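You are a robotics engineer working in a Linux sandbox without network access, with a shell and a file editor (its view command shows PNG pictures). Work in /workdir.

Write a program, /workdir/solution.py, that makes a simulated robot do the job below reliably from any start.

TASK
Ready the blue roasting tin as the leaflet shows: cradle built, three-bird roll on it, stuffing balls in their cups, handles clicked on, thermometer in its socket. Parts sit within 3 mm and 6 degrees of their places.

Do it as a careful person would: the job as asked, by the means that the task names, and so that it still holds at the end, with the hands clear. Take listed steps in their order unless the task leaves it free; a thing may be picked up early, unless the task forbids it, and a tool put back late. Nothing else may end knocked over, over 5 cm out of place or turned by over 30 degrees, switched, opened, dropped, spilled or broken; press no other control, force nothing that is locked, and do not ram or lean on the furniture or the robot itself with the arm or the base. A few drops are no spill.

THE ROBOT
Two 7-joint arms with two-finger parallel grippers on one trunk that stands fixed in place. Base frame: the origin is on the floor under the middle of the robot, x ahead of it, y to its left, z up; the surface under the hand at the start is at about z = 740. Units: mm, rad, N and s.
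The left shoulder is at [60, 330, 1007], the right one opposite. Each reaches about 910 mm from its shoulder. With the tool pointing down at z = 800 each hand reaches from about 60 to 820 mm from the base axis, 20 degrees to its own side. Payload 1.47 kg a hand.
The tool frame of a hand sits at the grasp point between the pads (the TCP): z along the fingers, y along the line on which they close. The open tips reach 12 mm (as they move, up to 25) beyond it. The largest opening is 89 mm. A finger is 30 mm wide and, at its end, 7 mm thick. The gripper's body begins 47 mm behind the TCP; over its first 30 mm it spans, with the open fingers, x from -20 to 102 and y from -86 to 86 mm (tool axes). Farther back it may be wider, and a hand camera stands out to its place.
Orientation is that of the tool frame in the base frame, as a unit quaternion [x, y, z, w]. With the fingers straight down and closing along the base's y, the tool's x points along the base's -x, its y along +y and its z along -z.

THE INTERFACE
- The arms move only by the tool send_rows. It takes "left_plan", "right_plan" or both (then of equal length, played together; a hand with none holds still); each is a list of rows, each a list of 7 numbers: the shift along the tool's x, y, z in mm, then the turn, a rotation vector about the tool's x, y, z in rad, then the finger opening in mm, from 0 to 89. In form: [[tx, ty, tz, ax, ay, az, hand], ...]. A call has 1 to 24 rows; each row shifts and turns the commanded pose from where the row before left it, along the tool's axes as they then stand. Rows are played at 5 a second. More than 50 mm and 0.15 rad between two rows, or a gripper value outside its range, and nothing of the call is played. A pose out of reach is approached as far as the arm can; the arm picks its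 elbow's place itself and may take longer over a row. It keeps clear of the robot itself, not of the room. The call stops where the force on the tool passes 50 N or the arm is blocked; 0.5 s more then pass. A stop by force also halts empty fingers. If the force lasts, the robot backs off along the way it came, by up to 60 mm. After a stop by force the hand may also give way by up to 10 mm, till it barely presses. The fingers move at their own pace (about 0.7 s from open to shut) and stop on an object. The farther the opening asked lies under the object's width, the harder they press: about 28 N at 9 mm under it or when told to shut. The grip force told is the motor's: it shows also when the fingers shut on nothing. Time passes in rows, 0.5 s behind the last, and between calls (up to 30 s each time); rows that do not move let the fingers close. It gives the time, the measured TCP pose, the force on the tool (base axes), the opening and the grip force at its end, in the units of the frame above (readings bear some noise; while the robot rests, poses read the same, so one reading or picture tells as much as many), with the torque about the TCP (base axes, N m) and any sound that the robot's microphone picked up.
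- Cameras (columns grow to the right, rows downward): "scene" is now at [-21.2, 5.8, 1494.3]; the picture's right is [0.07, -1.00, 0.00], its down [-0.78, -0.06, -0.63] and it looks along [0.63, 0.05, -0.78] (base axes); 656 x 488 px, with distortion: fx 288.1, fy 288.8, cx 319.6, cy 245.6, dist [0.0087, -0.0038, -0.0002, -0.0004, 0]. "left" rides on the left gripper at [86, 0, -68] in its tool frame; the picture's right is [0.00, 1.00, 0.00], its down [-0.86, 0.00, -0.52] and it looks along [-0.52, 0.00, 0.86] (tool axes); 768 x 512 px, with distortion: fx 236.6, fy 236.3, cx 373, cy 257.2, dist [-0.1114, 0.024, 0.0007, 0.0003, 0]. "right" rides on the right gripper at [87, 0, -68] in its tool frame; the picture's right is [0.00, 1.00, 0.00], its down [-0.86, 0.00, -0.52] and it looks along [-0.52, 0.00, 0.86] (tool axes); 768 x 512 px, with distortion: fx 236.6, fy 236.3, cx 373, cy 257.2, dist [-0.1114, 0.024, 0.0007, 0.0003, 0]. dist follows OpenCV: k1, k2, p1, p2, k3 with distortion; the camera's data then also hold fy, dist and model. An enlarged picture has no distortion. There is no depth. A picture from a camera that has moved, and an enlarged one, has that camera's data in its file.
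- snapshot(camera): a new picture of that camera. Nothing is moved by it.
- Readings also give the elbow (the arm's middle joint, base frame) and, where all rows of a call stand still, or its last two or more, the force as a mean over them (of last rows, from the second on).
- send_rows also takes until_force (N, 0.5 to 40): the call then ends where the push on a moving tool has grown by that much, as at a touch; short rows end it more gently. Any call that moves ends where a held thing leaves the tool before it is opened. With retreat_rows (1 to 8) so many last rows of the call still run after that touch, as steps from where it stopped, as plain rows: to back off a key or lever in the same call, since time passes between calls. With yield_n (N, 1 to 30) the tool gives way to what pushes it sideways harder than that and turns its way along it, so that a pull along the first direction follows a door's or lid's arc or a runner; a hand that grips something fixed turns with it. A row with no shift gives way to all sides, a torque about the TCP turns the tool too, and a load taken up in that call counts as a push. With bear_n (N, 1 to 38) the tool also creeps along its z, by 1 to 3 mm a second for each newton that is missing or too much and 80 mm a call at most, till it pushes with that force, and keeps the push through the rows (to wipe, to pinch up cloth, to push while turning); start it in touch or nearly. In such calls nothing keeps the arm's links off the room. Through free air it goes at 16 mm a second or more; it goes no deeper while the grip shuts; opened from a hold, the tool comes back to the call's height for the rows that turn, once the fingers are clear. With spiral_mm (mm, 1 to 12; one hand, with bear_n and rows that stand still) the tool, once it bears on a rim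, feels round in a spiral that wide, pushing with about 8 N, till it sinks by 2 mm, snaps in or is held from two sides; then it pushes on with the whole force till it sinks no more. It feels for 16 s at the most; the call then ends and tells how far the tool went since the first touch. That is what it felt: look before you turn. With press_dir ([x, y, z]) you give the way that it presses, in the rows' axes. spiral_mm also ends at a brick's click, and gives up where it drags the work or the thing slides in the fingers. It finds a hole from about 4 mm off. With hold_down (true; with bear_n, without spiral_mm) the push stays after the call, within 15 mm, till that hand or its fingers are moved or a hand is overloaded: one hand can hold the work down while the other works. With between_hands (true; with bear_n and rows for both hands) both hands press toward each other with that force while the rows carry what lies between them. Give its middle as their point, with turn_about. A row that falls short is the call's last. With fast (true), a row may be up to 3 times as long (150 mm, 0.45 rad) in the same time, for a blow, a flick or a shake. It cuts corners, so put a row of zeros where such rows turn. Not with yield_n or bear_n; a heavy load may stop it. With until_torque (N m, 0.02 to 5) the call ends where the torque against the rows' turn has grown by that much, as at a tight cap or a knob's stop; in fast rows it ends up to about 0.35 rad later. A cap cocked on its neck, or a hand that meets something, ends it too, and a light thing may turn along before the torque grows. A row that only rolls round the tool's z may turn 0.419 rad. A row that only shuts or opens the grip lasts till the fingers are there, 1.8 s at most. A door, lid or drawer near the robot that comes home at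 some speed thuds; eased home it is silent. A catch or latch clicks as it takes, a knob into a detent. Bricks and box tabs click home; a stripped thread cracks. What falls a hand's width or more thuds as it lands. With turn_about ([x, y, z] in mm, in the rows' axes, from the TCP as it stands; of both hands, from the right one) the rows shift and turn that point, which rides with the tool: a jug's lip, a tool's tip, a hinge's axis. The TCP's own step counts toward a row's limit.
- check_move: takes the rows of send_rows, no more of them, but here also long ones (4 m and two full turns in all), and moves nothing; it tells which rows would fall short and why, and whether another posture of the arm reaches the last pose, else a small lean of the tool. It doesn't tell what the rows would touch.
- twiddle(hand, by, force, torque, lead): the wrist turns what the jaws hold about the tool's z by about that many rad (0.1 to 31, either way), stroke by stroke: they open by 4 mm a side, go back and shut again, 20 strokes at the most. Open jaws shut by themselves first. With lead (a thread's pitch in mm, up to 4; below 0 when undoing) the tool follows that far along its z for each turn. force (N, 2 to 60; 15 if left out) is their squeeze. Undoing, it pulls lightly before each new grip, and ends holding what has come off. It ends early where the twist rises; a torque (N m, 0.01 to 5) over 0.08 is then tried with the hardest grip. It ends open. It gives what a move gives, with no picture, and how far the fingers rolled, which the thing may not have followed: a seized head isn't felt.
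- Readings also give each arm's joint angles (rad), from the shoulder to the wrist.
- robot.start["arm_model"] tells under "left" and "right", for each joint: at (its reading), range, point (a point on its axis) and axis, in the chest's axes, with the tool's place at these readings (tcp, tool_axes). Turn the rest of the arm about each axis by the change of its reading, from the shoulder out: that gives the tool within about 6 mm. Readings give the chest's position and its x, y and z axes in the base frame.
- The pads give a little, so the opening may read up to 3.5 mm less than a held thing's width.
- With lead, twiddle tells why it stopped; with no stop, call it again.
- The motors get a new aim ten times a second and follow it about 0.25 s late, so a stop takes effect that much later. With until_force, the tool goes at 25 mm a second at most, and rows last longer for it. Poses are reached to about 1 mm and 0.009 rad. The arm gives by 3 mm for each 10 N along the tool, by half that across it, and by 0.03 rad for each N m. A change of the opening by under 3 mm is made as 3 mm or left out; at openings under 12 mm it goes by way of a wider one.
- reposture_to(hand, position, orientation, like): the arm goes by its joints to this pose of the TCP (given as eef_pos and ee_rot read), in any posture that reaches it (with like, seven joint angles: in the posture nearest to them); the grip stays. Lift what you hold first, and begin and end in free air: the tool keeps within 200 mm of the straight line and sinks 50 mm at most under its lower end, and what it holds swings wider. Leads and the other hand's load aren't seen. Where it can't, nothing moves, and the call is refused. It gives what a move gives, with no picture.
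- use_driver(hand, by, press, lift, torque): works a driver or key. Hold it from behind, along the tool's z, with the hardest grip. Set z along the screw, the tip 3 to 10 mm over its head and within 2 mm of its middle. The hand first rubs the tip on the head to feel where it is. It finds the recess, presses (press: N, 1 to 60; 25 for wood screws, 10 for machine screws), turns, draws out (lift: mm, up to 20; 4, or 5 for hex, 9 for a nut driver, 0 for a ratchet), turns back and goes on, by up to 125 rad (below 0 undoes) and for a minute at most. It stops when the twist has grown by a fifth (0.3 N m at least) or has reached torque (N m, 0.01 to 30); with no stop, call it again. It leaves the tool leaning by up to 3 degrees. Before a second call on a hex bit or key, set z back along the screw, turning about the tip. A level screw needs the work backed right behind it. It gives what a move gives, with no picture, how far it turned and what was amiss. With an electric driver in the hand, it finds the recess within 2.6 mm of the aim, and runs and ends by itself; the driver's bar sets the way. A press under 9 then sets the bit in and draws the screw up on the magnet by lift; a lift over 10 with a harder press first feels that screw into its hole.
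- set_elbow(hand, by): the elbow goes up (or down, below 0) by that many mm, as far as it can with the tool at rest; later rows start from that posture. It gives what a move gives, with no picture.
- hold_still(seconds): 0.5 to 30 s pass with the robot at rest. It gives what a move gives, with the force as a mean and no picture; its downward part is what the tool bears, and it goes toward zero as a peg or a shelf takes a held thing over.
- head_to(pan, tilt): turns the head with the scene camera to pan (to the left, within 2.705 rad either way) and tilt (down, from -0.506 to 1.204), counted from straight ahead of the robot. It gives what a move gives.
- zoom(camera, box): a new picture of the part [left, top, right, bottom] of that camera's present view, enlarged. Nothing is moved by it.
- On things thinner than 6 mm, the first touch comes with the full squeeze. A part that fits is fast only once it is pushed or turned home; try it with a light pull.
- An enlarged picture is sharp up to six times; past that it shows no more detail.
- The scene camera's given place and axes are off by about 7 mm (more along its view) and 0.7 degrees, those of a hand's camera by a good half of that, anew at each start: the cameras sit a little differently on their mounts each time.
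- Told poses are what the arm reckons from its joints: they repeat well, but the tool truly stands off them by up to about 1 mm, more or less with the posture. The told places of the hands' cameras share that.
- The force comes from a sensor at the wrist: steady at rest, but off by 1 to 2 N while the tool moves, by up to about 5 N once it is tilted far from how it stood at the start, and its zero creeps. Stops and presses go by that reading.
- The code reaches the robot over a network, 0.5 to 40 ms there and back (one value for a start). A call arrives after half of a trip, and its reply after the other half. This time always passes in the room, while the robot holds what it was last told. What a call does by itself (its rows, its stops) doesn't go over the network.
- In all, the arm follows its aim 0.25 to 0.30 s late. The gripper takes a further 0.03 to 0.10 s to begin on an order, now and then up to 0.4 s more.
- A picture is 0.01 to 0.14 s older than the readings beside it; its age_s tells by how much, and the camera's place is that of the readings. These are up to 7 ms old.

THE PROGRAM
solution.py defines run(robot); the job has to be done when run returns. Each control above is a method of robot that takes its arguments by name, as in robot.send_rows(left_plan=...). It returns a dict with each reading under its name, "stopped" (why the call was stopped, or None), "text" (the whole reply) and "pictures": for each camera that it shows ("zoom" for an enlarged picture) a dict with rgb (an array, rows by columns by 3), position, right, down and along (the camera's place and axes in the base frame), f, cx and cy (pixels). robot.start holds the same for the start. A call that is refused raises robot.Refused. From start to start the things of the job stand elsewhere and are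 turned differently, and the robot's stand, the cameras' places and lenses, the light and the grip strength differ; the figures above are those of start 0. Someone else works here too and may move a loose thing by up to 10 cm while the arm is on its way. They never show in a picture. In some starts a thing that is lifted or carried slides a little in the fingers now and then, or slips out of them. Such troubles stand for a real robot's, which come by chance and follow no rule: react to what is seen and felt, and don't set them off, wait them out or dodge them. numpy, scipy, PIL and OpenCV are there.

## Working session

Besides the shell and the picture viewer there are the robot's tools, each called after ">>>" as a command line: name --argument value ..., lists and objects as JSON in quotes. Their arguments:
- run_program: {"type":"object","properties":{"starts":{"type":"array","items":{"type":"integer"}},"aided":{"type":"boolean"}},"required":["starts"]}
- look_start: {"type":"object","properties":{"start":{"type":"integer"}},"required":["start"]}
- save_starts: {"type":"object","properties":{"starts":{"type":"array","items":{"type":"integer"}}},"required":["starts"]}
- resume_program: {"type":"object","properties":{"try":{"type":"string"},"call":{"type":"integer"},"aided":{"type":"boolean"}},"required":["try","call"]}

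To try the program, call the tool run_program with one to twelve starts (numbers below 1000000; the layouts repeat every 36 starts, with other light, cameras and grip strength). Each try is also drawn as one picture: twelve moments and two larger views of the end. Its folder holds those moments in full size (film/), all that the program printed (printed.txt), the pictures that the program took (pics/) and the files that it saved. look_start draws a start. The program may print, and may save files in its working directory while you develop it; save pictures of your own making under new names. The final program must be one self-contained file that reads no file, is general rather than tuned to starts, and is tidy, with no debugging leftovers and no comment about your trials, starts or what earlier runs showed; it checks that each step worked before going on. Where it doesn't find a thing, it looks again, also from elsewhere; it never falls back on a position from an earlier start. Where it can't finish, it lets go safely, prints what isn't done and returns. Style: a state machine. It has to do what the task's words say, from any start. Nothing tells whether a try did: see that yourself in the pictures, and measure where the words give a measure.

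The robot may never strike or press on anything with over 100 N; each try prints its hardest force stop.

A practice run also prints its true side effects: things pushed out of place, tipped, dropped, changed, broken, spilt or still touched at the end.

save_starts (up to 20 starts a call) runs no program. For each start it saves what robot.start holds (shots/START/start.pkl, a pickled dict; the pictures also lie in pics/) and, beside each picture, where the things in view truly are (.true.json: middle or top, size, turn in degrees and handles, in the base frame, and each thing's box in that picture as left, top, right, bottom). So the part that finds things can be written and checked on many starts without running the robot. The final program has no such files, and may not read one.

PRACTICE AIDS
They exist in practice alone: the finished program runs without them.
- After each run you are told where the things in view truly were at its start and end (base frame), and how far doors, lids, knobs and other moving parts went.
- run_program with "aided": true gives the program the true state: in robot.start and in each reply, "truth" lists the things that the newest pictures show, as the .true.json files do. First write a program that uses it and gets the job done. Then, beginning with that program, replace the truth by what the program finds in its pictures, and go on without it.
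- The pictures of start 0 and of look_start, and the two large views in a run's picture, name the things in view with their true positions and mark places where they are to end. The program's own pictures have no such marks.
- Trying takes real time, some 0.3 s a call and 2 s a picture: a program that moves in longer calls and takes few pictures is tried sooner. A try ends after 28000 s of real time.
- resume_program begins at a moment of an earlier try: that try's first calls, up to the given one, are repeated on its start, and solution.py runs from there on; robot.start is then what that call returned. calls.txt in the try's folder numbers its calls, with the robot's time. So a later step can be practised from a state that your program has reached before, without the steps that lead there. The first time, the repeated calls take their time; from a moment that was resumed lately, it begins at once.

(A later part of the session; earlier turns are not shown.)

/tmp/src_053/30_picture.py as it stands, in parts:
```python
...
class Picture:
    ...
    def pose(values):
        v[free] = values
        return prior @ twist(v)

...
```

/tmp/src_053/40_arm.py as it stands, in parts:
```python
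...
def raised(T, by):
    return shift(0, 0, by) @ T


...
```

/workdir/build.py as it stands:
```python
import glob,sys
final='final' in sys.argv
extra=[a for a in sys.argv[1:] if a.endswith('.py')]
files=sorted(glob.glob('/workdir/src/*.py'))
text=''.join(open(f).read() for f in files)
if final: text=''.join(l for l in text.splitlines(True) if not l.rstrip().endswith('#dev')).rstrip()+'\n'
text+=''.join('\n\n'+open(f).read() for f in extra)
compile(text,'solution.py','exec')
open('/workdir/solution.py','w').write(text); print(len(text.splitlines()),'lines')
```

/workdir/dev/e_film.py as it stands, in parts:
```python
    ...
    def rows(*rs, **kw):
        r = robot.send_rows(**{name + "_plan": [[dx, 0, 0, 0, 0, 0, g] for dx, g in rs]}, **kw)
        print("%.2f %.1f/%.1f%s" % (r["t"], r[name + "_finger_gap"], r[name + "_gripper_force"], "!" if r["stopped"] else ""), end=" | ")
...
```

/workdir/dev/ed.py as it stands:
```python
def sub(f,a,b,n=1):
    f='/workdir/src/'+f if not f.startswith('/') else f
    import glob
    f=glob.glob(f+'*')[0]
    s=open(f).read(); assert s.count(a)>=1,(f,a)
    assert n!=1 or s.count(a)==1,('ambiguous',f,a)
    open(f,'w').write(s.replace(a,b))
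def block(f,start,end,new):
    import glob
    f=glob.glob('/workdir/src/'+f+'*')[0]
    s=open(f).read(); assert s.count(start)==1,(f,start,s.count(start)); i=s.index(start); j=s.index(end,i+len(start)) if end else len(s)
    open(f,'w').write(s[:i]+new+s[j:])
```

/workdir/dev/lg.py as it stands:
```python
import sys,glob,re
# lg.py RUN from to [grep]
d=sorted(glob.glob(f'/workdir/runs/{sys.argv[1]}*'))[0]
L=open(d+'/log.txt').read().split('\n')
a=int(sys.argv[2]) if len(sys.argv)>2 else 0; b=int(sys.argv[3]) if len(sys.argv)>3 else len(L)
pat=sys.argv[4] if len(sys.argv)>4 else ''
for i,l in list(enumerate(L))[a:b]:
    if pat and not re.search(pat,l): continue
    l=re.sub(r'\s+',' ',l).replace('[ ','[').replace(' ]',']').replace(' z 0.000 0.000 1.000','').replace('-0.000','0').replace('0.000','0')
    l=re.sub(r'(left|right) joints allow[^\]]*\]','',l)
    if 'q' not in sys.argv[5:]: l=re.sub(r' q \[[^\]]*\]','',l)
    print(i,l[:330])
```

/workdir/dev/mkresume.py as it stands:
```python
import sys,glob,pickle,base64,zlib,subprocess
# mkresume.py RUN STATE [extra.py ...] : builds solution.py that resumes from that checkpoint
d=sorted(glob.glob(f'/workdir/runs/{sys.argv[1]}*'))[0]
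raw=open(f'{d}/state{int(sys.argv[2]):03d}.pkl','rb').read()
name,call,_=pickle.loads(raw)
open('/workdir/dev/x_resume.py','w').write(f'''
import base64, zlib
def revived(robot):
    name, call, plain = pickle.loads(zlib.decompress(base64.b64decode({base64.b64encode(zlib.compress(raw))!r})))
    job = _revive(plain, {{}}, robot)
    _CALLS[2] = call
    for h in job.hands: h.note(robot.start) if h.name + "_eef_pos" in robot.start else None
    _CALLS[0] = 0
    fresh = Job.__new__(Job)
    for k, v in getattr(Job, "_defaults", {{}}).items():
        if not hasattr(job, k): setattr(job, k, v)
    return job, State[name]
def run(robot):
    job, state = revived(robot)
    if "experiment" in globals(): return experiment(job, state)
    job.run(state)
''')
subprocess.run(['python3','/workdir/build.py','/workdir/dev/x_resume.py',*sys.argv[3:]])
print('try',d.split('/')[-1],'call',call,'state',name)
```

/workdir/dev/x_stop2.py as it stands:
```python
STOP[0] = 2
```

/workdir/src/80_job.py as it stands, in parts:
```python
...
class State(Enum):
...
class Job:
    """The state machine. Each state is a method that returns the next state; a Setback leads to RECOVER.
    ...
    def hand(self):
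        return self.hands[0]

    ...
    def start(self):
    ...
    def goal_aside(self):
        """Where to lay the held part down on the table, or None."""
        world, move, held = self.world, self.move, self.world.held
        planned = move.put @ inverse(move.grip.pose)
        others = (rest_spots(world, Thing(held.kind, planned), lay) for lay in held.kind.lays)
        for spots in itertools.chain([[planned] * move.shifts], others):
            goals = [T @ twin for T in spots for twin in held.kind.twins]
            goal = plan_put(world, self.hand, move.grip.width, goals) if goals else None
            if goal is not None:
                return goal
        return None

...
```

```bash
cd /workdir; python3 - <<'E'
import sys; sys.path.insert(0,'dev')
from ed import *
sub('80_job','''        """Where to lay the held part down on the table, or None."""''','''        """Where to lay the held part down on the table, or None. Fingers that reach under it let go of it a little higher."""''')
sub('80_job','''goals = [T @ twin for T in spots for twin in held.kind.twins]''','''goals = [raised(T @ twin, by) for T in spots for twin in held.kind.twins for by in (0, 2.5, 5)]''')
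E
python3 dev/mkresume.py 056_start21 5 dev/x_stop2.py
```

```text
2514 lines
try 056_start21 call 138 state CARRY
```

>>> resume_program --try "056_start21" --call 138

```text
start 21: the program ran to its end; ended at 380 s after 70 calls; force stops 0; side effects: none; picture: runs/057_start21/film.png
truly, at the start (base frame, mm): blue roasting tin middle [565.0, 160.0, 758.0], turned -90.0 degrees; cradle frame middle [475.0, 449.0, 791.0], turned -96.0 degrees; cradle frame middle [470.0, 401.0, 791.0], turned -96.0 degrees; cradle rod middle [615.0, 448.0, 759.0], turned -93.0 degrees; cradle rod middle [647.0, 446.0, 759.0], turned -93.0 degrees; cradle rod middle [679.0, 444.0, 759.0], turned -93.0 degrees; cradle rod middle [711.0, 443.0, 759.0], turned -93.0 degrees; cradle rod middle [743.0, 441.0, 759.0], turned -93.0 degrees; three-bird roll middle [629.0, -140.0, 772.0], turned -90.0 degrees; stuffing ball middle [340.0, -37.0, 755.0], turned 40.0 degrees; stuffing ball middle [532.0, -215.0, 759.0], turned 33.0 degrees; stuffing ball middle [475.0, -220.0, 759.0], turned -86.0 degrees; stuffing ball middle [702.0, -122.0, 756.0], turned -146.0 degrees; stuffing ball middle [408.0, -29.0, 755.0], turned -20.0 degrees; stuffing ball middle [766.0, -150.0, 755.0], turned -79.0 degrees; stuffing ball middle [801.0, -88.0, 755.0], turned 93.0 degrees
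truly, at the end (base frame, mm): blue roasting tin middle [565.0, 160.0, 758.0], turned -90.0 degrees; cradle frame middle [565.0, 255.0, 787.0], turned 90.0 degrees; cradle frame middle [564.0, 64.0, 787.0], turned -90.0 degrees; cradle rod middle [615.0, 448.0, 759.0], turned -93.0 degrees; cradle rod middle [647.0, 446.0, 759.0], turned -93.0 degrees; cradle rod middle [679.0, 444.0, 759.0], turned -93.0 degrees; cradle rod middle [711.0, 443.0, 759.0], turned -93.0 degrees; cradle rod middle [743.0, 441.0, 759.0], turned -93.0 degrees; three-bird roll middle [629.0, -140.0, 772.0], turned -90.0 degrees; stuffing ball middle [340.0, -37.0, 755.0], turned 40.0 degrees; stuffing ball middle [532.0, -215.0, 759.0], turned 33.0 degrees; stuffing ball middle [475.0, -220.0, 759.0], turned -86.0 degrees; stuffing ball middle [702.0, -122.0, 756.0], turned -146.0 degrees; stuffing ball middle [408.0, -29.0, 755.0], turned -20.0 degrees; stuffing ball middle [766.0, -150.0, 755.0], turned -79.0 degrees; stuffing ball middle [801.0, -88.0, 755.0], turned 93.0 degrees
slid frame [ 3.4 -0.1  6.2 -0.  -6.6 -0. ]
Stopped because None. Not in place: 5 x rod, 1 x roll, 8 x ball, 2 x handle, 1 x thermometer
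```

```bash
cd /workdir; grep -n "^move\|SETBACK\|checkpoint 9[0-9]" runs/053_start20/log.txt | tail -22 | cut -c1-170; python3 dev/mkresume.py 053_start20 94
```

```text
1690:move right ball (352.1 -294.4 775.3 yaw 0.0 z 0.000 -0.000 -1.000) -> (478.1 160.2 778.9 yaw 0.3 z 0.000 -0.000 -1.000) True
1783:move left handle (486.3 452.8 766.2 yaw 8.0 z -0.081 0.582 -0.809) -> (501.8 423.7 766.2 yaw 8.0 z -0.081 0.582 -0.809) False
1829:move left handle (564.8 436.6 767.3 yaw 28.4 z -0.216 0.400 -0.891) -> (482.7 424.5 767.3 yaw 28.4 z -0.216 0.400 -0.891) False
1873:move left handle (560.5 434.2 771.4 yaw -73.2 z -0.346 0.294 -0.891) -> (482.3 406.2 771.4 yaw -73.2 z -0.346 0.294 -0.891) False
1917:move left handle (408.5 385.3 772.1 yaw 16.6 z -0.050 0.166 -0.985) -> (337.8 136.2 772.1 yaw -30.0 z 0.087 0.150 -0.985) False
1978:checkpoint 90 call 742
1979:move left handle (339.8 139.7 775.3 yaw -29.9 z 0.003 -0.004 -1.000) -> (564.9 -33.6 857.7 yaw 0.1 z 0.000 -0.000 -1.000) True
2012:checkpoint 91 call 753
2033:checkpoint 92 call 761
2049:checkpoint 93 call 767
2090:checkpoint 94 call 784
2091:SETBACK the handle can't be brought to its place
2093:checkpoint 95 call 784
2095:checkpoint 96 call 784
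2116:checkpoint 97 call 794
2117:SETBACK the handle can't be brought to its place
2119:checkpoint 98 call 794
2121:checkpoint 99 call 794
2137:SETBACK the handle can't be brought to its place
2157:SETBACK the handle can't be brought to its place
2177:SETBACK the handle can't be brought to its place
2197:SETBACK the handle can't be brought to its place
2511 lines
try 053_start20 call 784 state CHOOSE
```

>>> resume_program --try "053_start20" --call 784

```text
start 20: the program ran to its end; ended at 1683 s after 158 calls; force stops 0; side effects: none; picture: runs/058_start20/film.png
truly, at the start (base frame, mm): blue roasting tin middle [565.0, 60.0, 758.0], turned -90.0 degrees; cradle frame middle [519.0, 365.0, 791.0], turned -86.0 degrees; cradle frame middle [523.0, 318.0, 791.0], turned -86.0 degrees; cradle rod middle [623.0, 336.0, 759.0], turned -91.0 degrees; cradle rod middle [655.0, 335.0, 759.0], turned -91.0 degrees; cradle rod middle [687.0, 334.0, 759.0], turned -91.0 degrees; cradle rod middle [719.0, 334.0, 759.0], turned -91.0 degrees; cradle rod middle [751.0, 333.0, 759.0], turned -91.0 degrees; three-bird roll middle [630.0, -250.0, 772.0], turned -93.0 degrees; stuffing ball middle [380.0, -124.0, 755.0], turned -29.0 degrees; stuffing ball middle [351.0, -295.0, 755.0], turned 150.0 degrees; stuffing ball middle [496.0, -214.0, 759.0], turned -85.0 degrees; stuffing ball middle [491.0, -324.0, 759.0], turned -132.0 degrees; stuffing ball middle [400.0, 79.0, 755.0], turned -160.0 degrees; stuffing ball middle [571.0, -152.0, 759.0], turned 85.0 degrees; stuffing ball middle [728.0, -114.0, 755.0], turned -95.0 degrees
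truly, at the end (base frame, mm): blue roasting tin middle [565.0, 60.0, 758.0], turned -90.0 degrees; cradle frame middle [565.0, -35.0, 787.0], turned -90.0 degrees; cradle frame middle [565.0, 155.0, 787.0], turned -90.0 degrees; cradle rod middle [524.0, 62.0, 786.0], turned 90.0 degrees; cradle rod middle [543.0, 61.0, 780.0], turned 90.0 degrees; cradle rod middle [587.0, 61.0, 780.0], turned 90.0 degrees; cradle rod middle [566.0, 61.0, 770.0], turned 90.0 degrees; cradle rod middle [607.0, 63.0, 786.0], turned 90.0 degrees; three-bird roll middle [565.0, 60.0, 803.0], turned -90.0 degrees; stuffing ball middle [479.0, 27.0, 759.0], turned 32.0 degrees; stuffing ball middle [478.0, 159.0, 759.0], turned 150.0 degrees; stuffing ball middle [650.0, 160.0, 759.0], turned -39.0 degrees; stuffing ball middle [479.0, 94.0, 759.0], turned -162.0 degrees; stuffing ball middle [649.0, 93.0, 759.0], turned -130.0 degrees; stuffing ball middle [651.0, 28.0, 759.0], turned 71.0 degrees; stuffing ball middle [479.0, -39.0, 759.0], turned -154.0 degrees
setback in DRAG the fingers met something on their way down
slid thermometer [ 0.1  0.   0.6  0.  -0.  -0. ]
slid thermometer [-1.4  0.   2.9 -0.   0.   0. ]
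```

```bash
cd /workdir; cat > dev/x_drop2.py <<'E'
DROP = {}; SEED = 0
_run0 = Job.run
def _run(job, state=State.START):
    rng = np.random.default_rng(int(abs(job.hands[0].pose[0, 3]) * 1000 + job.robot.start["pictures"]["left"]["f"] * 1e3) + SEED)
    send, doom = job.robot.send_rows, {"at": None, "n": -1}
    lift0, carry0 = job.lift, job.carry
    class Wrapped:
        def __getattr__(s, k): return getattr(job.robot, k)
        def send_rows(s, **kw):
            if doom.get("now") and job.world.held:
                key = [k for k in kw if k.endswith("_plan")][0]; rows = kw[key]
                k = int(len(rows) * doom["u"]); gap = job.hand.gap
                kw[key] = rows[:k] + [r[:6] + [min(gap + 14, 89.0)] for r in rows[k:k + 2]]
                r = dict(send(**kw)); r["stopped"] = "INJECTED: the held thing left the tool"; doom["now"] = doom["at"] = None
                return r
            return send(**kw)
    for h in job.hands: h.robot = Wrapped()
    def lift():
        name = job.world.held.kind.name; doom["at"] = None
        if rng.random() < DROP.get(name, 0) and doom["n"] != len(job.world.placed):
            doom["n"] = len(job.world.placed)
            doom["at"] = "lift" if rng.random() < 0.3 else "carry"; doom["u"] = rng.uniform(0.5, 0.99) if doom["at"] == "lift" else rng.uniform(0, 0.99)
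        doom["now"] = doom["at"] == "lift"
        return lift0()
    def carry_():
        doom["now"] = doom["at"] == "carry"
        return carry0()
    Job.lift, Job.carry = lambda s: lift(), lambda s: carry_()
    _run0(job, state)
Job.run = _run
E
echo 'DROP["frame"] = 1.0; STOP[0] = 2; PATIENCE = 8' > dev/x_cfg.py; python3 build.py dev/x_drop2.py dev/x_cfg.py
```

```text
2528 lines
```

>>> run_program --starts '[0,1,2,3,4,5,6,7]'

```text
start 0: the program ran to its end; ended at 1083 s after 443 calls; force stops 0; side effects: none; picture: runs/059_start0/film.png
truly, at the start (base frame, mm): blue roasting tin middle [665.0, 60.0, 758.0], turned -90.0 degrees; cradle frame middle [574.0, 318.0, 791.0], turned -95.0 degrees; cradle frame middle [570.0, 270.0, 791.0], turned -95.0 degrees; cradle rod middle [710.0, 375.0, 759.0], turned -95.0 degrees; cradle rod middle [742.0, 372.0, 759.0], turned -95.0 degrees; cradle rod middle [774.0, 370.0, 759.0], turned -95.0 degrees; cradle rod middle [805.0, 367.0, 759.0], turned -95.0 degrees; cradle rod middle [837.0, 365.0, 759.0], turned -95.0 degrees; three-bird roll middle [734.0, -254.0, 772.0], turned -90.0 degrees; stuffing ball middle [621.0, -170.0, 759.0], turned 67.0 degrees; stuffing ball middle [471.0, -71.0, 755.0], turned -67.0 degrees; stuffing ball middle [434.0, -275.0, 755.0], turned 153.0 degrees; stuffing ball middle [603.0, -287.0, 759.0], turned -13.0 degrees; stuffing ball middle [508.0, -317.0, 755.0], turned 102.0 degrees; stuffing ball middle [846.0, -225.0, 755.0], turned -126.0 degrees; stuffing ball middle [453.0, -191.0, 755.0], turned -87.0 degrees
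truly, at the end (base frame, mm): blue roasting tin middle [665.0, 60.0, 758.0], turned -90.0 degrees; cradle frame middle [664.0, -35.0, 787.0], turned -90.0 degrees; cradle frame middle [664.0, 155.0, 787.0], turned -90.0 degrees; cradle rod middle [710.0, 375.0, 759.0], turned -95.0 degrees; cradle rod middle [742.0, 372.0, 759.0], turned -95.0 degrees; cradle rod middle [774.0, 370.0, 759.0], turned -95.0 degrees; cradle rod middle [805.0, 367.0, 759.0], turned -95.0 degrees; cradle rod middle [837.0, 365.0, 759.0], turned -95.0 degrees; three-bird roll middle [734.0, -254.0, 772.0], turned -90.0 degrees; stuffing ball middle [621.0, -170.0, 759.0], turned 67.0 degrees; stuffing ball middle [471.0, -71.0, 755.0], turned -67.0 degrees; stuffing ball middle [434.0, -275.0, 755.0], turned 153.0 degrees; stuffing ball middle [603.0, -287.0, 759.0], turned -13.0 degrees; stuffing ball middle [508.0, -317.0, 755.0], turned 102.0 degrees; stuffing ball middle [846.0, -225.0, 755.0], turned -126.0 degrees; stuffing ball middle [453.0, -191.0, 755.0], turned -87.0 degrees
setback in LIFT the frame didn't come up
LOST frame [575. 317. 881.] 289
setback in CARRY the arm was stopped on its way
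LOST frame [601. 231. 881.] 366
slid frame [-0.4 -0.   0.6 -0.  -0.3 -0. ]
Stopped because the arm was stopped on its way. Not in place: 5 x rod, 1 x roll, 8 x ball, 2 x handle, 1 x thermometer

start 1: the program ran to its end; ended at 446 s after 205 calls; force stops 0; side effects: none; picture: runs/059_start1/film.png
truly, at the start (base frame, mm): blue roasting tin middle [434.0, 189.0, 758.0], turned -12.0 degrees; cradle frame middle [498.0, 417.0, 791.0], turned -82.0 degrees; cradle frame middle [504.0, 370.0, 791.0], turned -82.0 degrees; cradle rod middle [610.0, 471.0, 759.0], turned -96.0 degrees; cradle rod middle [642.0, 468.0, 759.0], turned -96.0 degrees; cradle rod middle [674.0, 465.0, 759.0], turned -96.0 degrees; cradle rod middle [706.0, 462.0, 759.0], turned -96.0 degrees; cradle rod middle [738.0, 459.0, 759.0], turned -96.0 degrees; three-bird roll middle [629.0, -140.0, 772.0], turned -90.0 degrees; stuffing ball middle [786.0, -183.0, 755.0], turned -148.0 degrees; stuffing ball middle [544.0, -127.0, 759.0], turned 73.0 degrees; stuffing ball middle [373.0, -216.0, 755.0], turned -140.0 degrees; stuffing ball middle [489.0, -175.0, 759.0], turned -142.0 degrees; stuffing ball middle [376.0, -47.0, 755.0], turned 86.0 degrees; stuffing ball middle [658.0, 39.0, 755.0], turned 41.0 degrees; stuffing ball middle [347.0, -139.0, 755.0], turned 57.0 degrees
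truly, at the end (base frame, mm): blue roasting tin middle [434.0, 189.0, 758.0], turned -11.0 degrees; cradle frame middle [342.0, 208.0, 787.0], turned -11.0 degrees; cradle frame middle [528.0, 171.0, 787.0], turned -12.0 degrees; cradle rod middle [610.0, 471.0, 759.0], turned -96.0 degrees; cradle rod middle [642.0, 468.0, 759.0], turned -96.0 degrees; cradle rod middle [674.0, 465.0, 759.0], turned -96.0 degrees; cradle rod middle [706.0, 462.0, 759.0], turned -96.0 degrees; cradle rod middle [738.0, 459.0, 759.0], turned -96.0 degrees; three-bird roll middle [629.0, -140.0, 772.0], turned -90.0 degrees; stuffing ball middle [786.0, -183.0, 755.0], turned -148.0 degrees; stuffing ball middle [544.0, -127.0, 759.0], turned 73.0 degrees; stuffing ball middle [373.0, -216.0, 755.0], turned -140.0 degrees; stuffing ball middle [489.0, -175.0, 759.0], turned -142.0 degrees; stuffing ball middle [376.0, -47.0, 755.0], turned 86.0 degrees; stuffing ball middle [658.0, 39.0, 755.0], turned 41.0 degrees; stuffing ball middle [347.0, -139.0, 755.0], turned 57.0 degrees
setback in LIFT the frame didn't come up
LOST frame [503. 370. 882.] 82
setback in LIFT the frame didn't come up
LOST frame [498. 417. 882.] 148
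Stopped because the frame didn't come up. Not in place: 5 x rod, 1 x roll, 8 x ball, 2 x handle, 1 x thermometer

start 2: the program ran to its end; ended at 1247 s after 427 calls; force stops 0; side effects: none; picture: runs/059_start2/film.png
truly, at the start (base frame, mm): blue roasting tin middle [565.0, 60.0, 758.0], turned -90.0 degrees; cradle frame middle [505.0, 301.0, 791.0], turned -86.0 degrees; cradle frame middle [509.0, 253.0, 791.0], turned -86.0 degrees; cradle rod middle [611.0, 355.0, 759.0], turned -85.0 degrees; cradle rod middle [643.0, 358.0, 759.0], turned -85.0 degrees; cradle rod middle [675.0, 361.0, 759.0], turned -85.0 degrees; cradle rod middle [707.0, 363.0, 759.0], turned -85.0 degrees; cradle rod middle [739.0, 366.0, 759.0], turned -85.0 degrees; three-bird roll middle [629.0, -240.0, 772.0], turned -90.0 degrees; stuffing ball middle [370.0, 68.0, 755.0], turned -7.0 degrees; stuffing ball middle [732.0, -185.0, 755.0], turned 10.0 degrees; stuffing ball middle [539.0, -215.0, 759.0], turned 94.0 degrees; stuffing ball middle [397.0, -317.0, 755.0], turned 36.0 degrees; stuffing ball middle [496.0, -306.0, 759.0], turned 38.0 degrees; stuffing ball middle [313.0, -100.0, 755.0], turned 112.0 degrees; stuffing ball middle [750.0, -302.0, 755.0], turned 52.0 degrees
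truly, at the end (base frame, mm): blue roasting tin middle [565.0, 60.0, 758.0], turned -90.0 degrees; cradle frame middle [564.0, 155.0, 787.0], turned -90.0 degrees; cradle frame middle [565.0, -34.0, 787.0], turned -90.0 degrees; cradle rod middle [611.0, 355.0, 759.0], turned -85.0 degrees; cradle rod middle [643.0, 358.0, 759.0], turned -85.0 degrees; cradle rod middle [675.0, 361.0, 759.0], turned -85.0 degrees; cradle rod middle [707.0, 363.0, 759.0], turned -85.0 degrees; cradle rod middle [739.0, 366.0, 759.0], turned -85.0 degrees; three-bird roll middle [629.0, -240.0, 772.0], turned -90.0 degrees; stuffing ball middle [370.0, 68.0, 755.0], turned -7.0 degrees; stuffing ball middle [732.0, -185.0, 755.0], turned 10.0 degrees; stuffing ball middle [539.0, -215.0, 759.0], turned 94.0 degrees; stuffing ball middle [397.0, -317.0, 755.0], turned 36.0 degrees; stuffing ball middle [496.0, -306.0, 759.0], turned 38.0 degrees; stuffing ball middle [313.0, -100.0, 755.0], turned 112.0 degrees; stuffing ball middle [750.0, -302.0, 755.0], turned 52.0 degrees
slid frame [-0.3 -0.  -1.1  0.  -0.9  0. ]
setback in CARRY the arm was stopped on its way
LOST frame [565. -34. 877.] 93
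setback in CHOOSE a frame is not in sight
setback in CHOOSE a frame is not in sight
slid frame [-0.4  0.  -0.8  0.  -0.8 -0. ]
setback in CARRY the arm was stopped on its way
LOST frame [566. 156. 877.] 372
Stopped because the arm was stopped on its way. Not in place: 5 x rod, 1 x roll, 8 x ball, 2 x handle, 1 x thermometer

start 3: the program ran to its end; ended at 442 s after 232 calls; force stops 0; side effects: none; picture: runs/059_start3/film.png
truly, at the start (base frame, mm): blue roasting tin middle [519.0, 159.0, 758.0], turned 1.0 degrees; cradle frame middle [422.0, 404.0, 791.0], turned -70.0 degrees; cradle frame middle [438.0, 359.0, 791.0], turned -70.0 degrees; cradle rod middle [595.0, 500.0, 759.0], turned -95.0 degrees; cradle rod middle [627.0, 498.0, 759.0], turned -95.0 degrees; cradle rod middle [659.0, 495.0, 759.0], turned -95.0 degrees; cradle rod middle [691.0, 492.0, 759.0], turned -95.0 degrees; cradle rod middle [723.0, 490.0, 759.0], turned -95.0 degrees; three-bird roll middle [629.0, -140.0, 772.0], turned -90.0 degrees; stuffing ball middle [715.0, -37.0, 755.0], turned 151.0 degrees; stuffing ball middle [504.0, -198.0, 759.0], turned -146.0 degrees; stuffing ball middle [366.0, -83.0, 755.0], turned 26.0 degrees; stuffing ball middle [429.0, -112.0, 755.0], turned -11.0 degrees; stuffing ball middle [618.0, 12.0, 755.0], turned 107.0 degrees; stuffing ball middle [373.0, -9.0, 755.0], turned -86.0 degrees; stuffing ball middle [792.0, -113.0, 755.0], turned -23.0 degrees
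truly, at the end (base frame, mm): blue roasting tin middle [519.0, 159.0, 758.0], turned 1.0 degrees; cradle frame middle [614.0, 160.0, 787.0], turned 1.0 degrees; cradle frame middle [424.0, 159.0, 787.0], turned -179.0 degrees; cradle rod middle [595.0, 500.0, 759.0], turned -95.0 degrees; cradle rod middle [627.0, 498.0, 759.0], turned -95.0 degrees; cradle rod middle [659.0, 495.0, 759.0], turned -95.0 degrees; cradle rod middle [691.0, 492.0, 759.0], turned -95.0 degrees; cradle rod middle [723.0, 490.0, 759.0], turned -95.0 degrees; three-bird roll middle [629.0, -140.0, 772.0], turned -90.0 degrees; stuffing ball middle [715.0, -37.0, 755.0], turned 151.0 degrees; stuffing ball middle [504.0, -198.0, 759.0], turned -146.0 degrees; stuffing ball middle [366.0, -83.0, 755.0], turned 26.0 degrees; stuffing ball middle [429.0, -112.0, 755.0], turned -11.0 degrees; stuffing ball middle [618.0, 12.0, 755.0], turned 107.0 degrees; stuffing ball middle [373.0, -9.0, 755.0], turned -86.0 degrees; stuffing ball middle [792.0, -113.0, 755.0], turned -23.0 degrees
setback in LIFT the frame didn't come up
LOST frame [422. 404. 881.] 72
setback in CARRY the arm was stopped on its way
LOST frame [437. 350. 882.] 130
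slid frame [ 1.6 -0.   1.7 -0.  -1.3 -0. ]
Stopped because the arm was stopped on its way. Not in place: 5 x rod, 1 x roll, 8 x ball, 2 x handle, 1 x thermometer

start 4: the program ran to its end; ended at 416 s after 196 calls; force stops 0; side effects: none; picture: runs/059_start4/film.png
truly, at the start (base frame, mm): blue roasting tin middle [565.0, 60.0, 758.0], turned -90.0 degrees; cradle frame middle [457.0, 315.0, 791.0], turned -81.0 degrees; cradle frame middle [465.0, 268.0, 791.0], turned -81.0 degrees; cradle rod middle [614.0, 342.0, 759.0], turned -91.0 degrees; cradle rod middle [646.0, 341.0, 759.0], turned -91.0 degrees; cradle rod middle [678.0, 340.0, 759.0], turned -91.0 degrees; cradle rod middle [710.0, 339.0, 759.0], turned -91.0 degrees; cradle rod middle [742.0, 339.0, 759.0], turned -91.0 degrees; three-bird roll middle [629.0, -240.0, 772.0], turned -90.0 degrees; stuffing ball middle [810.0, -200.0, 755.0], turned -102.0 degrees; stuffing ball middle [557.0, -267.0, 759.0], turned 166.0 degrees; stuffing ball middle [755.0, -225.0, 755.0], turned 174.0 degrees; stuffing ball middle [304.0, -179.0, 755.0], turned -61.0 degrees; stuffing ball middle [364.0, -35.0, 755.0], turned -128.0 degrees; stuffing ball middle [332.0, -279.0, 755.0], turned 176.0 degrees; stuffing ball middle [470.0, -338.0, 760.0], turned -66.0 degrees
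truly, at the end (base frame, mm): blue roasting tin middle [565.0, 60.0, 758.0], turned -90.0 degrees; cradle frame middle [564.0, -35.0, 787.0], turned -90.0 degrees; cradle frame middle [565.0, 155.0, 787.0], turned -90.0 degrees; cradle rod middle [614.0, 342.0, 759.0], turned -91.0 degrees; cradle rod middle [646.0, 341.0, 759.0], turned -91.0 degrees; cradle rod middle [678.0, 340.0, 759.0], turned -91.0 degrees; cradle rod middle [710.0, 339.0, 759.0], turned -91.0 degrees; cradle rod middle [742.0, 339.0, 759.0], turned -91.0 degrees; three-bird roll middle [629.0, -240.0, 772.0], turned -90.0 degrees; stuffing ball middle [810.0, -200.0, 755.0], turned -102.0 degrees; stuffing ball middle [557.0, -267.0, 759.0], turned 166.0 degrees; stuffing ball middle [755.0, -225.0, 755.0], turned 174.0 degrees; stuffing ball middle [304.0, -179.0, 755.0], turned -61.0 degrees; stuffing ball middle [364.0, -35.0, 755.0], turned -128.0 degrees; stuffing ball middle [332.0, -279.0, 755.0], turned 176.0 degrees; stuffing ball middle [470.0, -338.0, 760.0], turned -66.0 degrees
setback in CARRY the arm was stopped on its way
LOST frame [457. 315. 921.] 75
setback in LIFT the frame didn't come up
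LOST frame [466. 269. 882.] 141
Stopped because the frame didn't come up. Not in place: 5 x rod, 1 x roll, 8 x ball, 2 x handle, 1 x thermometer

start 5: the program ran to its end; ended at 384 s after 184 calls; force stops 0; side effects: none; picture: runs/059_start5/film.png
truly, at the start (base frame, mm): blue roasting tin middle [543.0, 64.0, 758.0], turned 90.0 degrees; cradle frame middle [503.0, 317.0, 791.0], turned -102.0 degrees; cradle frame middle [493.0, 270.0, 791.0], turned -102.0 degrees; cradle rod middle [607.0, 359.0, 759.0], turned -92.0 degrees; cradle rod middle [639.0, 358.0, 759.0], turned -92.0 degrees; cradle rod middle [671.0, 357.0, 759.0], turned -92.0 degrees; cradle rod middle [703.0, 355.0, 759.0], turned -92.0 degrees; cradle rod middle [735.0, 354.0, 759.0], turned -92.0 degrees; three-bird roll middle [633.0, -245.0, 772.0], turned -90.0 degrees; stuffing ball middle [336.0, -100.0, 755.0], turned -93.0 degrees; stuffing ball middle [342.0, -353.0, 755.0], turned -7.0 degrees; stuffing ball middle [515.0, -219.0, 759.0], turned -60.0 degrees; stuffing ball middle [474.0, -338.0, 759.0], turned 148.0 degrees; stuffing ball middle [383.0, -157.0, 755.0], turned 25.0 degrees; stuffing ball middle [310.0, -196.0, 755.0], turned 88.0 degrees; stuffing ball middle [773.0, -190.0, 755.0], turned 161.0 degrees
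truly, at the end (base frame, mm): blue roasting tin middle [543.0, 64.0, 758.0], turned 90.0 degrees; cradle frame middle [541.0, -31.0, 787.0], turned -91.0 degrees; cradle frame middle [543.0, 159.0, 787.0], turned -91.0 degrees; cradle rod middle [607.0, 359.0, 759.0], turned -92.0 degrees; cradle rod middle [639.0, 358.0, 759.0], turned -92.0 degrees; cradle rod middle [671.0, 357.0, 759.0], turned -92.0 degrees; cradle rod middle [703.0, 355.0, 759.0], turned -92.0 degrees; cradle rod middle [735.0, 354.0, 759.0], turned -92.0 degrees; three-bird roll middle [633.0, -245.0, 772.0], turned -90.0 degrees; stuffing ball middle [336.0, -100.0, 755.0], turned -93.0 degrees; stuffing ball middle [342.0, -353.0, 755.0], turned -7.0 degrees; stuffing ball middle [515.0, -219.0, 759.0], turned -60.0 degrees; stuffing ball middle [474.0, -338.0, 759.0], turned 148.0 degrees; stuffing ball middle [383.0, -157.0, 755.0], turned 25.0 degrees; stuffing ball middle [310.0, -196.0, 755.0], turned 88.0 degrees; stuffing ball middle [773.0, -190.0, 755.0], turned 161.0 degrees
setback in CARRY the arm was stopped on its way
LOST frame [496. 247. 880.] 74
setback in LIFT the frame didn't come up
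LOST frame [493. 270. 881.] 139
Stopped because the frame didn't come up. Not in place: 5 x rod, 1 x roll, 8 x ball, 2 x handle, 1 x thermometer

start 6: the program ran to its end; ended at 3922 s after 1018 calls; force stops 0; side effects: none; picture: runs/059_start6/film.png
truly, at the start (base frame, mm): blue roasting tin middle [615.0, 110.0, 758.0], turned -90.0 degrees; cradle frame middle [497.0, 357.0, 791.0], turned -82.0 degrees; cradle frame middle [504.0, 310.0, 791.0], turned -82.0 degrees; cradle rod middle [663.0, 384.0, 759.0], turned -88.0 degrees; cradle rod middle [695.0, 386.0, 759.0], turned -88.0 degrees; cradle rod middle [727.0, 387.0, 759.0], turned -88.0 degrees; cradle rod middle [759.0, 388.0, 759.0], turned -88.0 degrees; cradle rod middle [791.0, 389.0, 759.0], turned -88.0 degrees; three-bird roll middle [701.0, -186.0, 772.0], turned -91.0 degrees; stuffing ball middle [459.0, -102.0, 755.0], turned 10.0 degrees; stuffing ball middle [772.0, -244.0, 756.0], turned 75.0 degrees; stuffing ball middle [544.0, -91.0, 759.0], turned 67.0 degrees; stuffing ball middle [800.0, -157.0, 755.0], turned -90.0 degrees; stuffing ball middle [793.0, -78.0, 755.0], turned 178.0 degrees; stuffing ball middle [372.0, -107.0, 755.0], turned -138.0 degrees; stuffing ball middle [585.0, -176.0, 759.0], turned 28.0 degrees
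truly, at the end (base frame, mm): blue roasting tin middle [615.0, 110.0, 758.0], turned -90.0 degrees; cradle frame middle [520.0, 299.0, 771.0], turned -70.0 degrees; cradle frame middle [503.0, 316.0, 791.0], turned -82.0 degrees; cradle rod middle [663.0, 384.0, 759.0], turned -88.0 degrees; cradle rod middle [695.0, 386.0, 759.0], turned -88.0 degrees; cradle rod middle [727.0, 387.0, 759.0], turned -88.0 degrees; cradle rod middle [759.0, 388.0, 759.0], turned -88.0 degrees; cradle rod middle [791.0, 389.0, 759.0], turned -88.0 degrees; three-bird roll middle [701.0, -186.0, 772.0], turned -91.0 degrees; stuffing ball middle [459.0, -102.0, 755.0], turned 10.0 degrees; stuffing ball middle [772.0, -244.0, 756.0], turned 75.0 degrees; stuffing ball middle [544.0, -91.0, 759.0], turned 67.0 degrees; stuffing ball middle [800.0, -157.0, 755.0], turned -90.0 degrees; stuffing ball middle [793.0, -78.0, 755.0], turned 178.0 degrees; stuffing ball middle [372.0, -107.0, 755.0], turned -138.0 degrees; stuffing ball middle [585.0, -176.0, 759.0], turned 28.0 degrees
setback in CARRY the arm was stopped on its way
LOST frame [542. 226. 900.] 81
setback in CHOOSE a frame is not in sight
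setback in CHOOSE a frame is not in sight
setback in CHOOSE a frame is not in sight
setback in CHOOSE a frame is not in sight
setback in CHOOSE a frame is not in sight
setback in CHOOSE a frame is not in sight
setback in CHOOSE a frame is not in sight
setback in CHOOSE a frame is not in sight
Stopped because a frame is not in sight. Not in place: 2 x frame, 5 x rod, 1 x roll, 8 x ball, 2 x handle, 1 x thermometer

start 7: the program ran to its end; ended at 2895 s after 908 calls; force stops 0; side effects: none; picture: runs/059_start7/film.png
truly, at the start (base frame, mm): blue roasting tin middle [546.0, 175.0, 758.0], turned -2.0 degrees; cradle frame middle [548.0, 472.0, 791.0], turned -91.0 degrees; cradle frame middle [547.0, 424.0, 791.0], turned -91.0 degrees; cradle rod middle [655.0, 512.0, 759.0], turned -90.0 degrees; cradle rod middle [687.0, 512.0, 759.0], turned -90.0 degrees; cradle rod middle [719.0, 512.0, 759.0], turned -90.0 degrees; cradle rod middle [751.0, 512.0, 759.0], turned -90.0 degrees; cradle rod middle [783.0, 512.0, 759.0], turned -90.0 degrees; three-bird roll middle [679.0, -90.0, 772.0], turned -90.0 degrees; stuffing ball middle [776.0, 34.0, 755.0], turned -5.0 degrees; stuffing ball middle [594.0, -65.0, 759.0], turned 101.0 degrees; stuffing ball middle [384.0, -97.0, 755.0], turned -47.0 degrees; stuffing ball middle [345.0, -158.0, 755.0], turned -84.0 degrees; stuffing ball middle [787.0, -64.0, 755.0], turned -175.0 degrees; stuffing ball middle [825.0, -150.0, 755.0], turned -67.0 degrees; stuffing ball middle [437.0, -36.0, 755.0], turned -128.0 degrees
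truly, at the end (base frame, mm): blue roasting tin middle [546.0, 175.0, 758.0], turned -2.0 degrees; cradle frame middle [641.0, 173.0, 787.0], turned -2.0 degrees; cradle frame middle [440.0, 200.0, 797.0], turned -2.0 degrees; cradle rod middle [655.0, 512.0, 759.0], turned -90.0 degrees; cradle rod middle [687.0, 512.0, 759.0], turned -90.0 degrees; cradle rod middle [719.0, 512.0, 759.0], turned -90.0 degrees; cradle rod middle [751.0, 512.0, 759.0], turned -90.0 degrees; cradle rod middle [783.0, 512.0, 759.0], turned -90.0 degrees; three-bird roll middle [679.0, -90.0, 772.0], turned -90.0 degrees; stuffing ball middle [776.0, 34.0, 755.0], turned -5.0 degrees; stuffing ball middle [594.0, -65.0, 759.0], turned 101.0 degrees; stuffing ball middle [384.0, -97.0, 755.0], turned -47.0 degrees; stuffing ball middle [345.0, -158.0, 755.0], turned -84.0 degrees; stuffing ball middle [787.0, -64.0, 755.0], turned -175.0 degrees; stuffing ball middle [825.0, -150.0, 755.0], turned -67.0 degrees; stuffing ball middle [437.0, -36.0, 755.0], turned -128.0 degrees
setback in CARRY the arm was stopped on its way
LOST frame [589. 310. 880.] 80
setback in CARRY the arm was stopped on its way
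slid frame [  5.3   0.   14.8  -0.  -22.    0. ]
setback in SEAT the frame doesn't find its way in
setback in SEAT the frame doesn't find its way in
LOST frame [448. 166. 826.] 360
setback in CHOOSE a frame is not in sight
setback in CHOOSE a frame is not in sight
setback in CHOOSE a frame is not in sight
setback in GRASP the fingers missed the frame
setback in CHOOSE a frame is not in sight
setback in AIM the frame isn't where it was
Stopped because the frame isn't where it was. Not in place: 1 x frame, 5 x rod, 1 x roll, 8 x ball, 2 x handle, 1 x thermometer
```

```bash
cd /workdir; cat dev/srch.py; cat dev/fits.py | head -40; python3 dev/lg.py 059_start6 0 99999 'searching|strays frame|SETBACK|LOST' | cut -c1-230 | head -30
```

```text
import sys; sys.path.insert(0,'/workdir/dev')
from fits import *
class R: start={}
def searches(r): return pickle.load(open(f'/workdir/runs/{r}/searches.pkl','rb'))
def case(r,k):
    plain,point,ps=searches(r)[k]; job=v._revive(plain,{},R); out=[]
    z=zooms(r); own=len(re.findall(r'^ +zoom \d+ ',open(f'/workdir/runs/{r}/log.txt').read(),re.M))
    for n,pose,tool,fingers in ps:
        p=load(r+'/',z[len(z)-own+n]); p.pose,p.tool,p.number=pose,tool,n; p.fingers=p.screens=fingers; out.append(p)
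    return job.world,point,out
def lost(r):
    """index of the search that follows each loss"""
    k=-1; out=[]; pend=None
    for l in open(f'/workdir/runs/{r}/log.txt'):
        if l.startswith('LOST'): pend=l.split()[1]
        if l.startswith('searching'):
            k+=1
            if pend: out.append((k,pend)); pend=None
    return out
def crop(p,items,centre,half,w):
    s=max(1,w/(2*half*p.scale(centre))); im=draw(p,items,s,0.7); u,vv=(p.project(centre)*s).astype(int); h=int(half*p.scale(centre)*s)
    im=np.pad(im,((2*h,2*h),(2*h,2*h),(0,0))); u=int(np.clip(u,-h,768*s+h)); vv=int(np.clip(vv,-h,512*s+h))
    return cv2.resize(im[vv+h:vv+3*h,u+h:u+3*h],(w,w),interpolation=cv2.INTER_AREA)
def label(im,t): cv2.putText(im,t,(4,18),0,0.55,(0,0,0),3); cv2.putText(im,t,(4,18),0,0.55,(255,255,0),1); return im
import sys; sys.path.insert(0,'/workdir/dev')
import v; v.log=lambda *a:None
from v import *
import os,re
KINDS={k.name:k for k in (TIN,FRAME,ROD,ROLL,BALL,HANDLE,THERMOMETER,STAND,TRAY,ROLL.squashed)}
def rundir(r): return os.path.basename(sorted(glob.glob(f'/workdir/runs/{r}*'))[0])
def fits(r): return pickle.load(open(f'/workdir/runs/{rundir(r)}/fits.pkl','rb'))
def pic(r,n,pose=None):
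    d=rundir(r); z=zooms(d); own=len(re.findall(r'^ +zoom \d+ ',open(f'/workdir/runs/{d}/log.txt').read(),re.M)); p=load(d+'/',z[len(z)-own+n])
    if pose is not None: p.pose=pose
    return p
if __name__=='__main__':
    # fits.py RUN W COLS zoomnumbers...
    r=sys.argv[1]; F=fits(r); ims=[]
    for a in sys.argv[4:]:
        n=int(a.rstrip('x')); items=[]; p=pic(r,n)
        for name,nums,poses,T,proof in F:
            if n in nums: p.pose=poses[nums.index(n)]; items.append((KINDS[name].shape,T))
        im=draw(p,[] if a.endswith('x') else items[-3:],max(1,int(sys.argv[2])/768),0.75); cv2.putText(im,a,(5,25),0,0.8,(255,255,255),2); ims.append(cv2.resize(im,(int(sys.argv[2]),int(sys.argv[2])*2//3),interpolation=cv2.INTER_AREA))
    if os.path.exists('/workdir/m1.png'): os.remove('/workdir/m1.png')
    sheet(ims,int(sys.argv[3]))
125 searching [784.77 9.25 808.] [21, 22, 23] close thermometer
147 searching [614.41 109.69 740.] [24, 25, 26]
192 SETBACK the arm was stopped on its way
197 LOST frame
225 searching [541.98 226.05 740.] [34, 35, 36]
227 strays frame [('(530.9 268.2 742.1 yaw 109.5 z -0.251 0.706 0.662)', 0.61)]
228 strays frame []
249 searching [614.57 110.14 740.] [37, 38, 39]
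252 strays frame []
255 SETBACK a frame is not in sight
308 searching [614.57 110.14 740.] [46, 47, 48]
311 strays frame []
332 searching [374.57 240.14 740.] [49, 50, 51]
334 strays frame []
353 searching [374.57 -19.86 740.] [52, 53, 54]
359 strays frame []
382 searching [614.57 390.14 740.] [55, 56, 57]
391 strays frame [('(496.2 358.8 759.3 yaw -75.9 z -0.082 -0.445 0.892)', 0.32)]
416 searching [614.57 -169.86 740.] [58, 59, 60]
425 strays frame [('(734.7 12.3 754.6 yaw -0.2 z -0.122 0.229 0.966)', 0.36)]
446 searching [734.73 12.28 754.6] [61, 62, 63] close frame
447 strays frame []
470 searching [784.57 240.14 740.] [64, 65, 66]
477 strays frame [('(729.4 151.2 751.7 yaw -180.0 z 0.182 -0.161 0.970)', 0.36), ('(733.7 156.3 755.8 yaw 179.3 z 0.131 -0.236 0.963)', 0.32), ('(730.8 128.2 742.8 yaw 179.5 z 0.145 -0.040 0.989)', 0.32)]
498 searching [784.57 -19.86 740.] [67, 68, 69]
503 strays frame [('(758.3 -144.8 749.1 yaw 177.2 z -0.049 0.023 0.999)', 0.39), ('(732.6 60.0 743.6 yaw -1.8 z 0.046 0.079 0.996)', 0.31), ('(732.3 67.3 740.1 yaw -1.4 z 0.056 0.014 0.998)', 0.29)]
524 searching [758.26 -144.82 749.11] [70, 71, 72] close frame
525 strays frame []
549 searching [374.57 470.14 740.] [73, 74, 75]
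553 strays frame []
```

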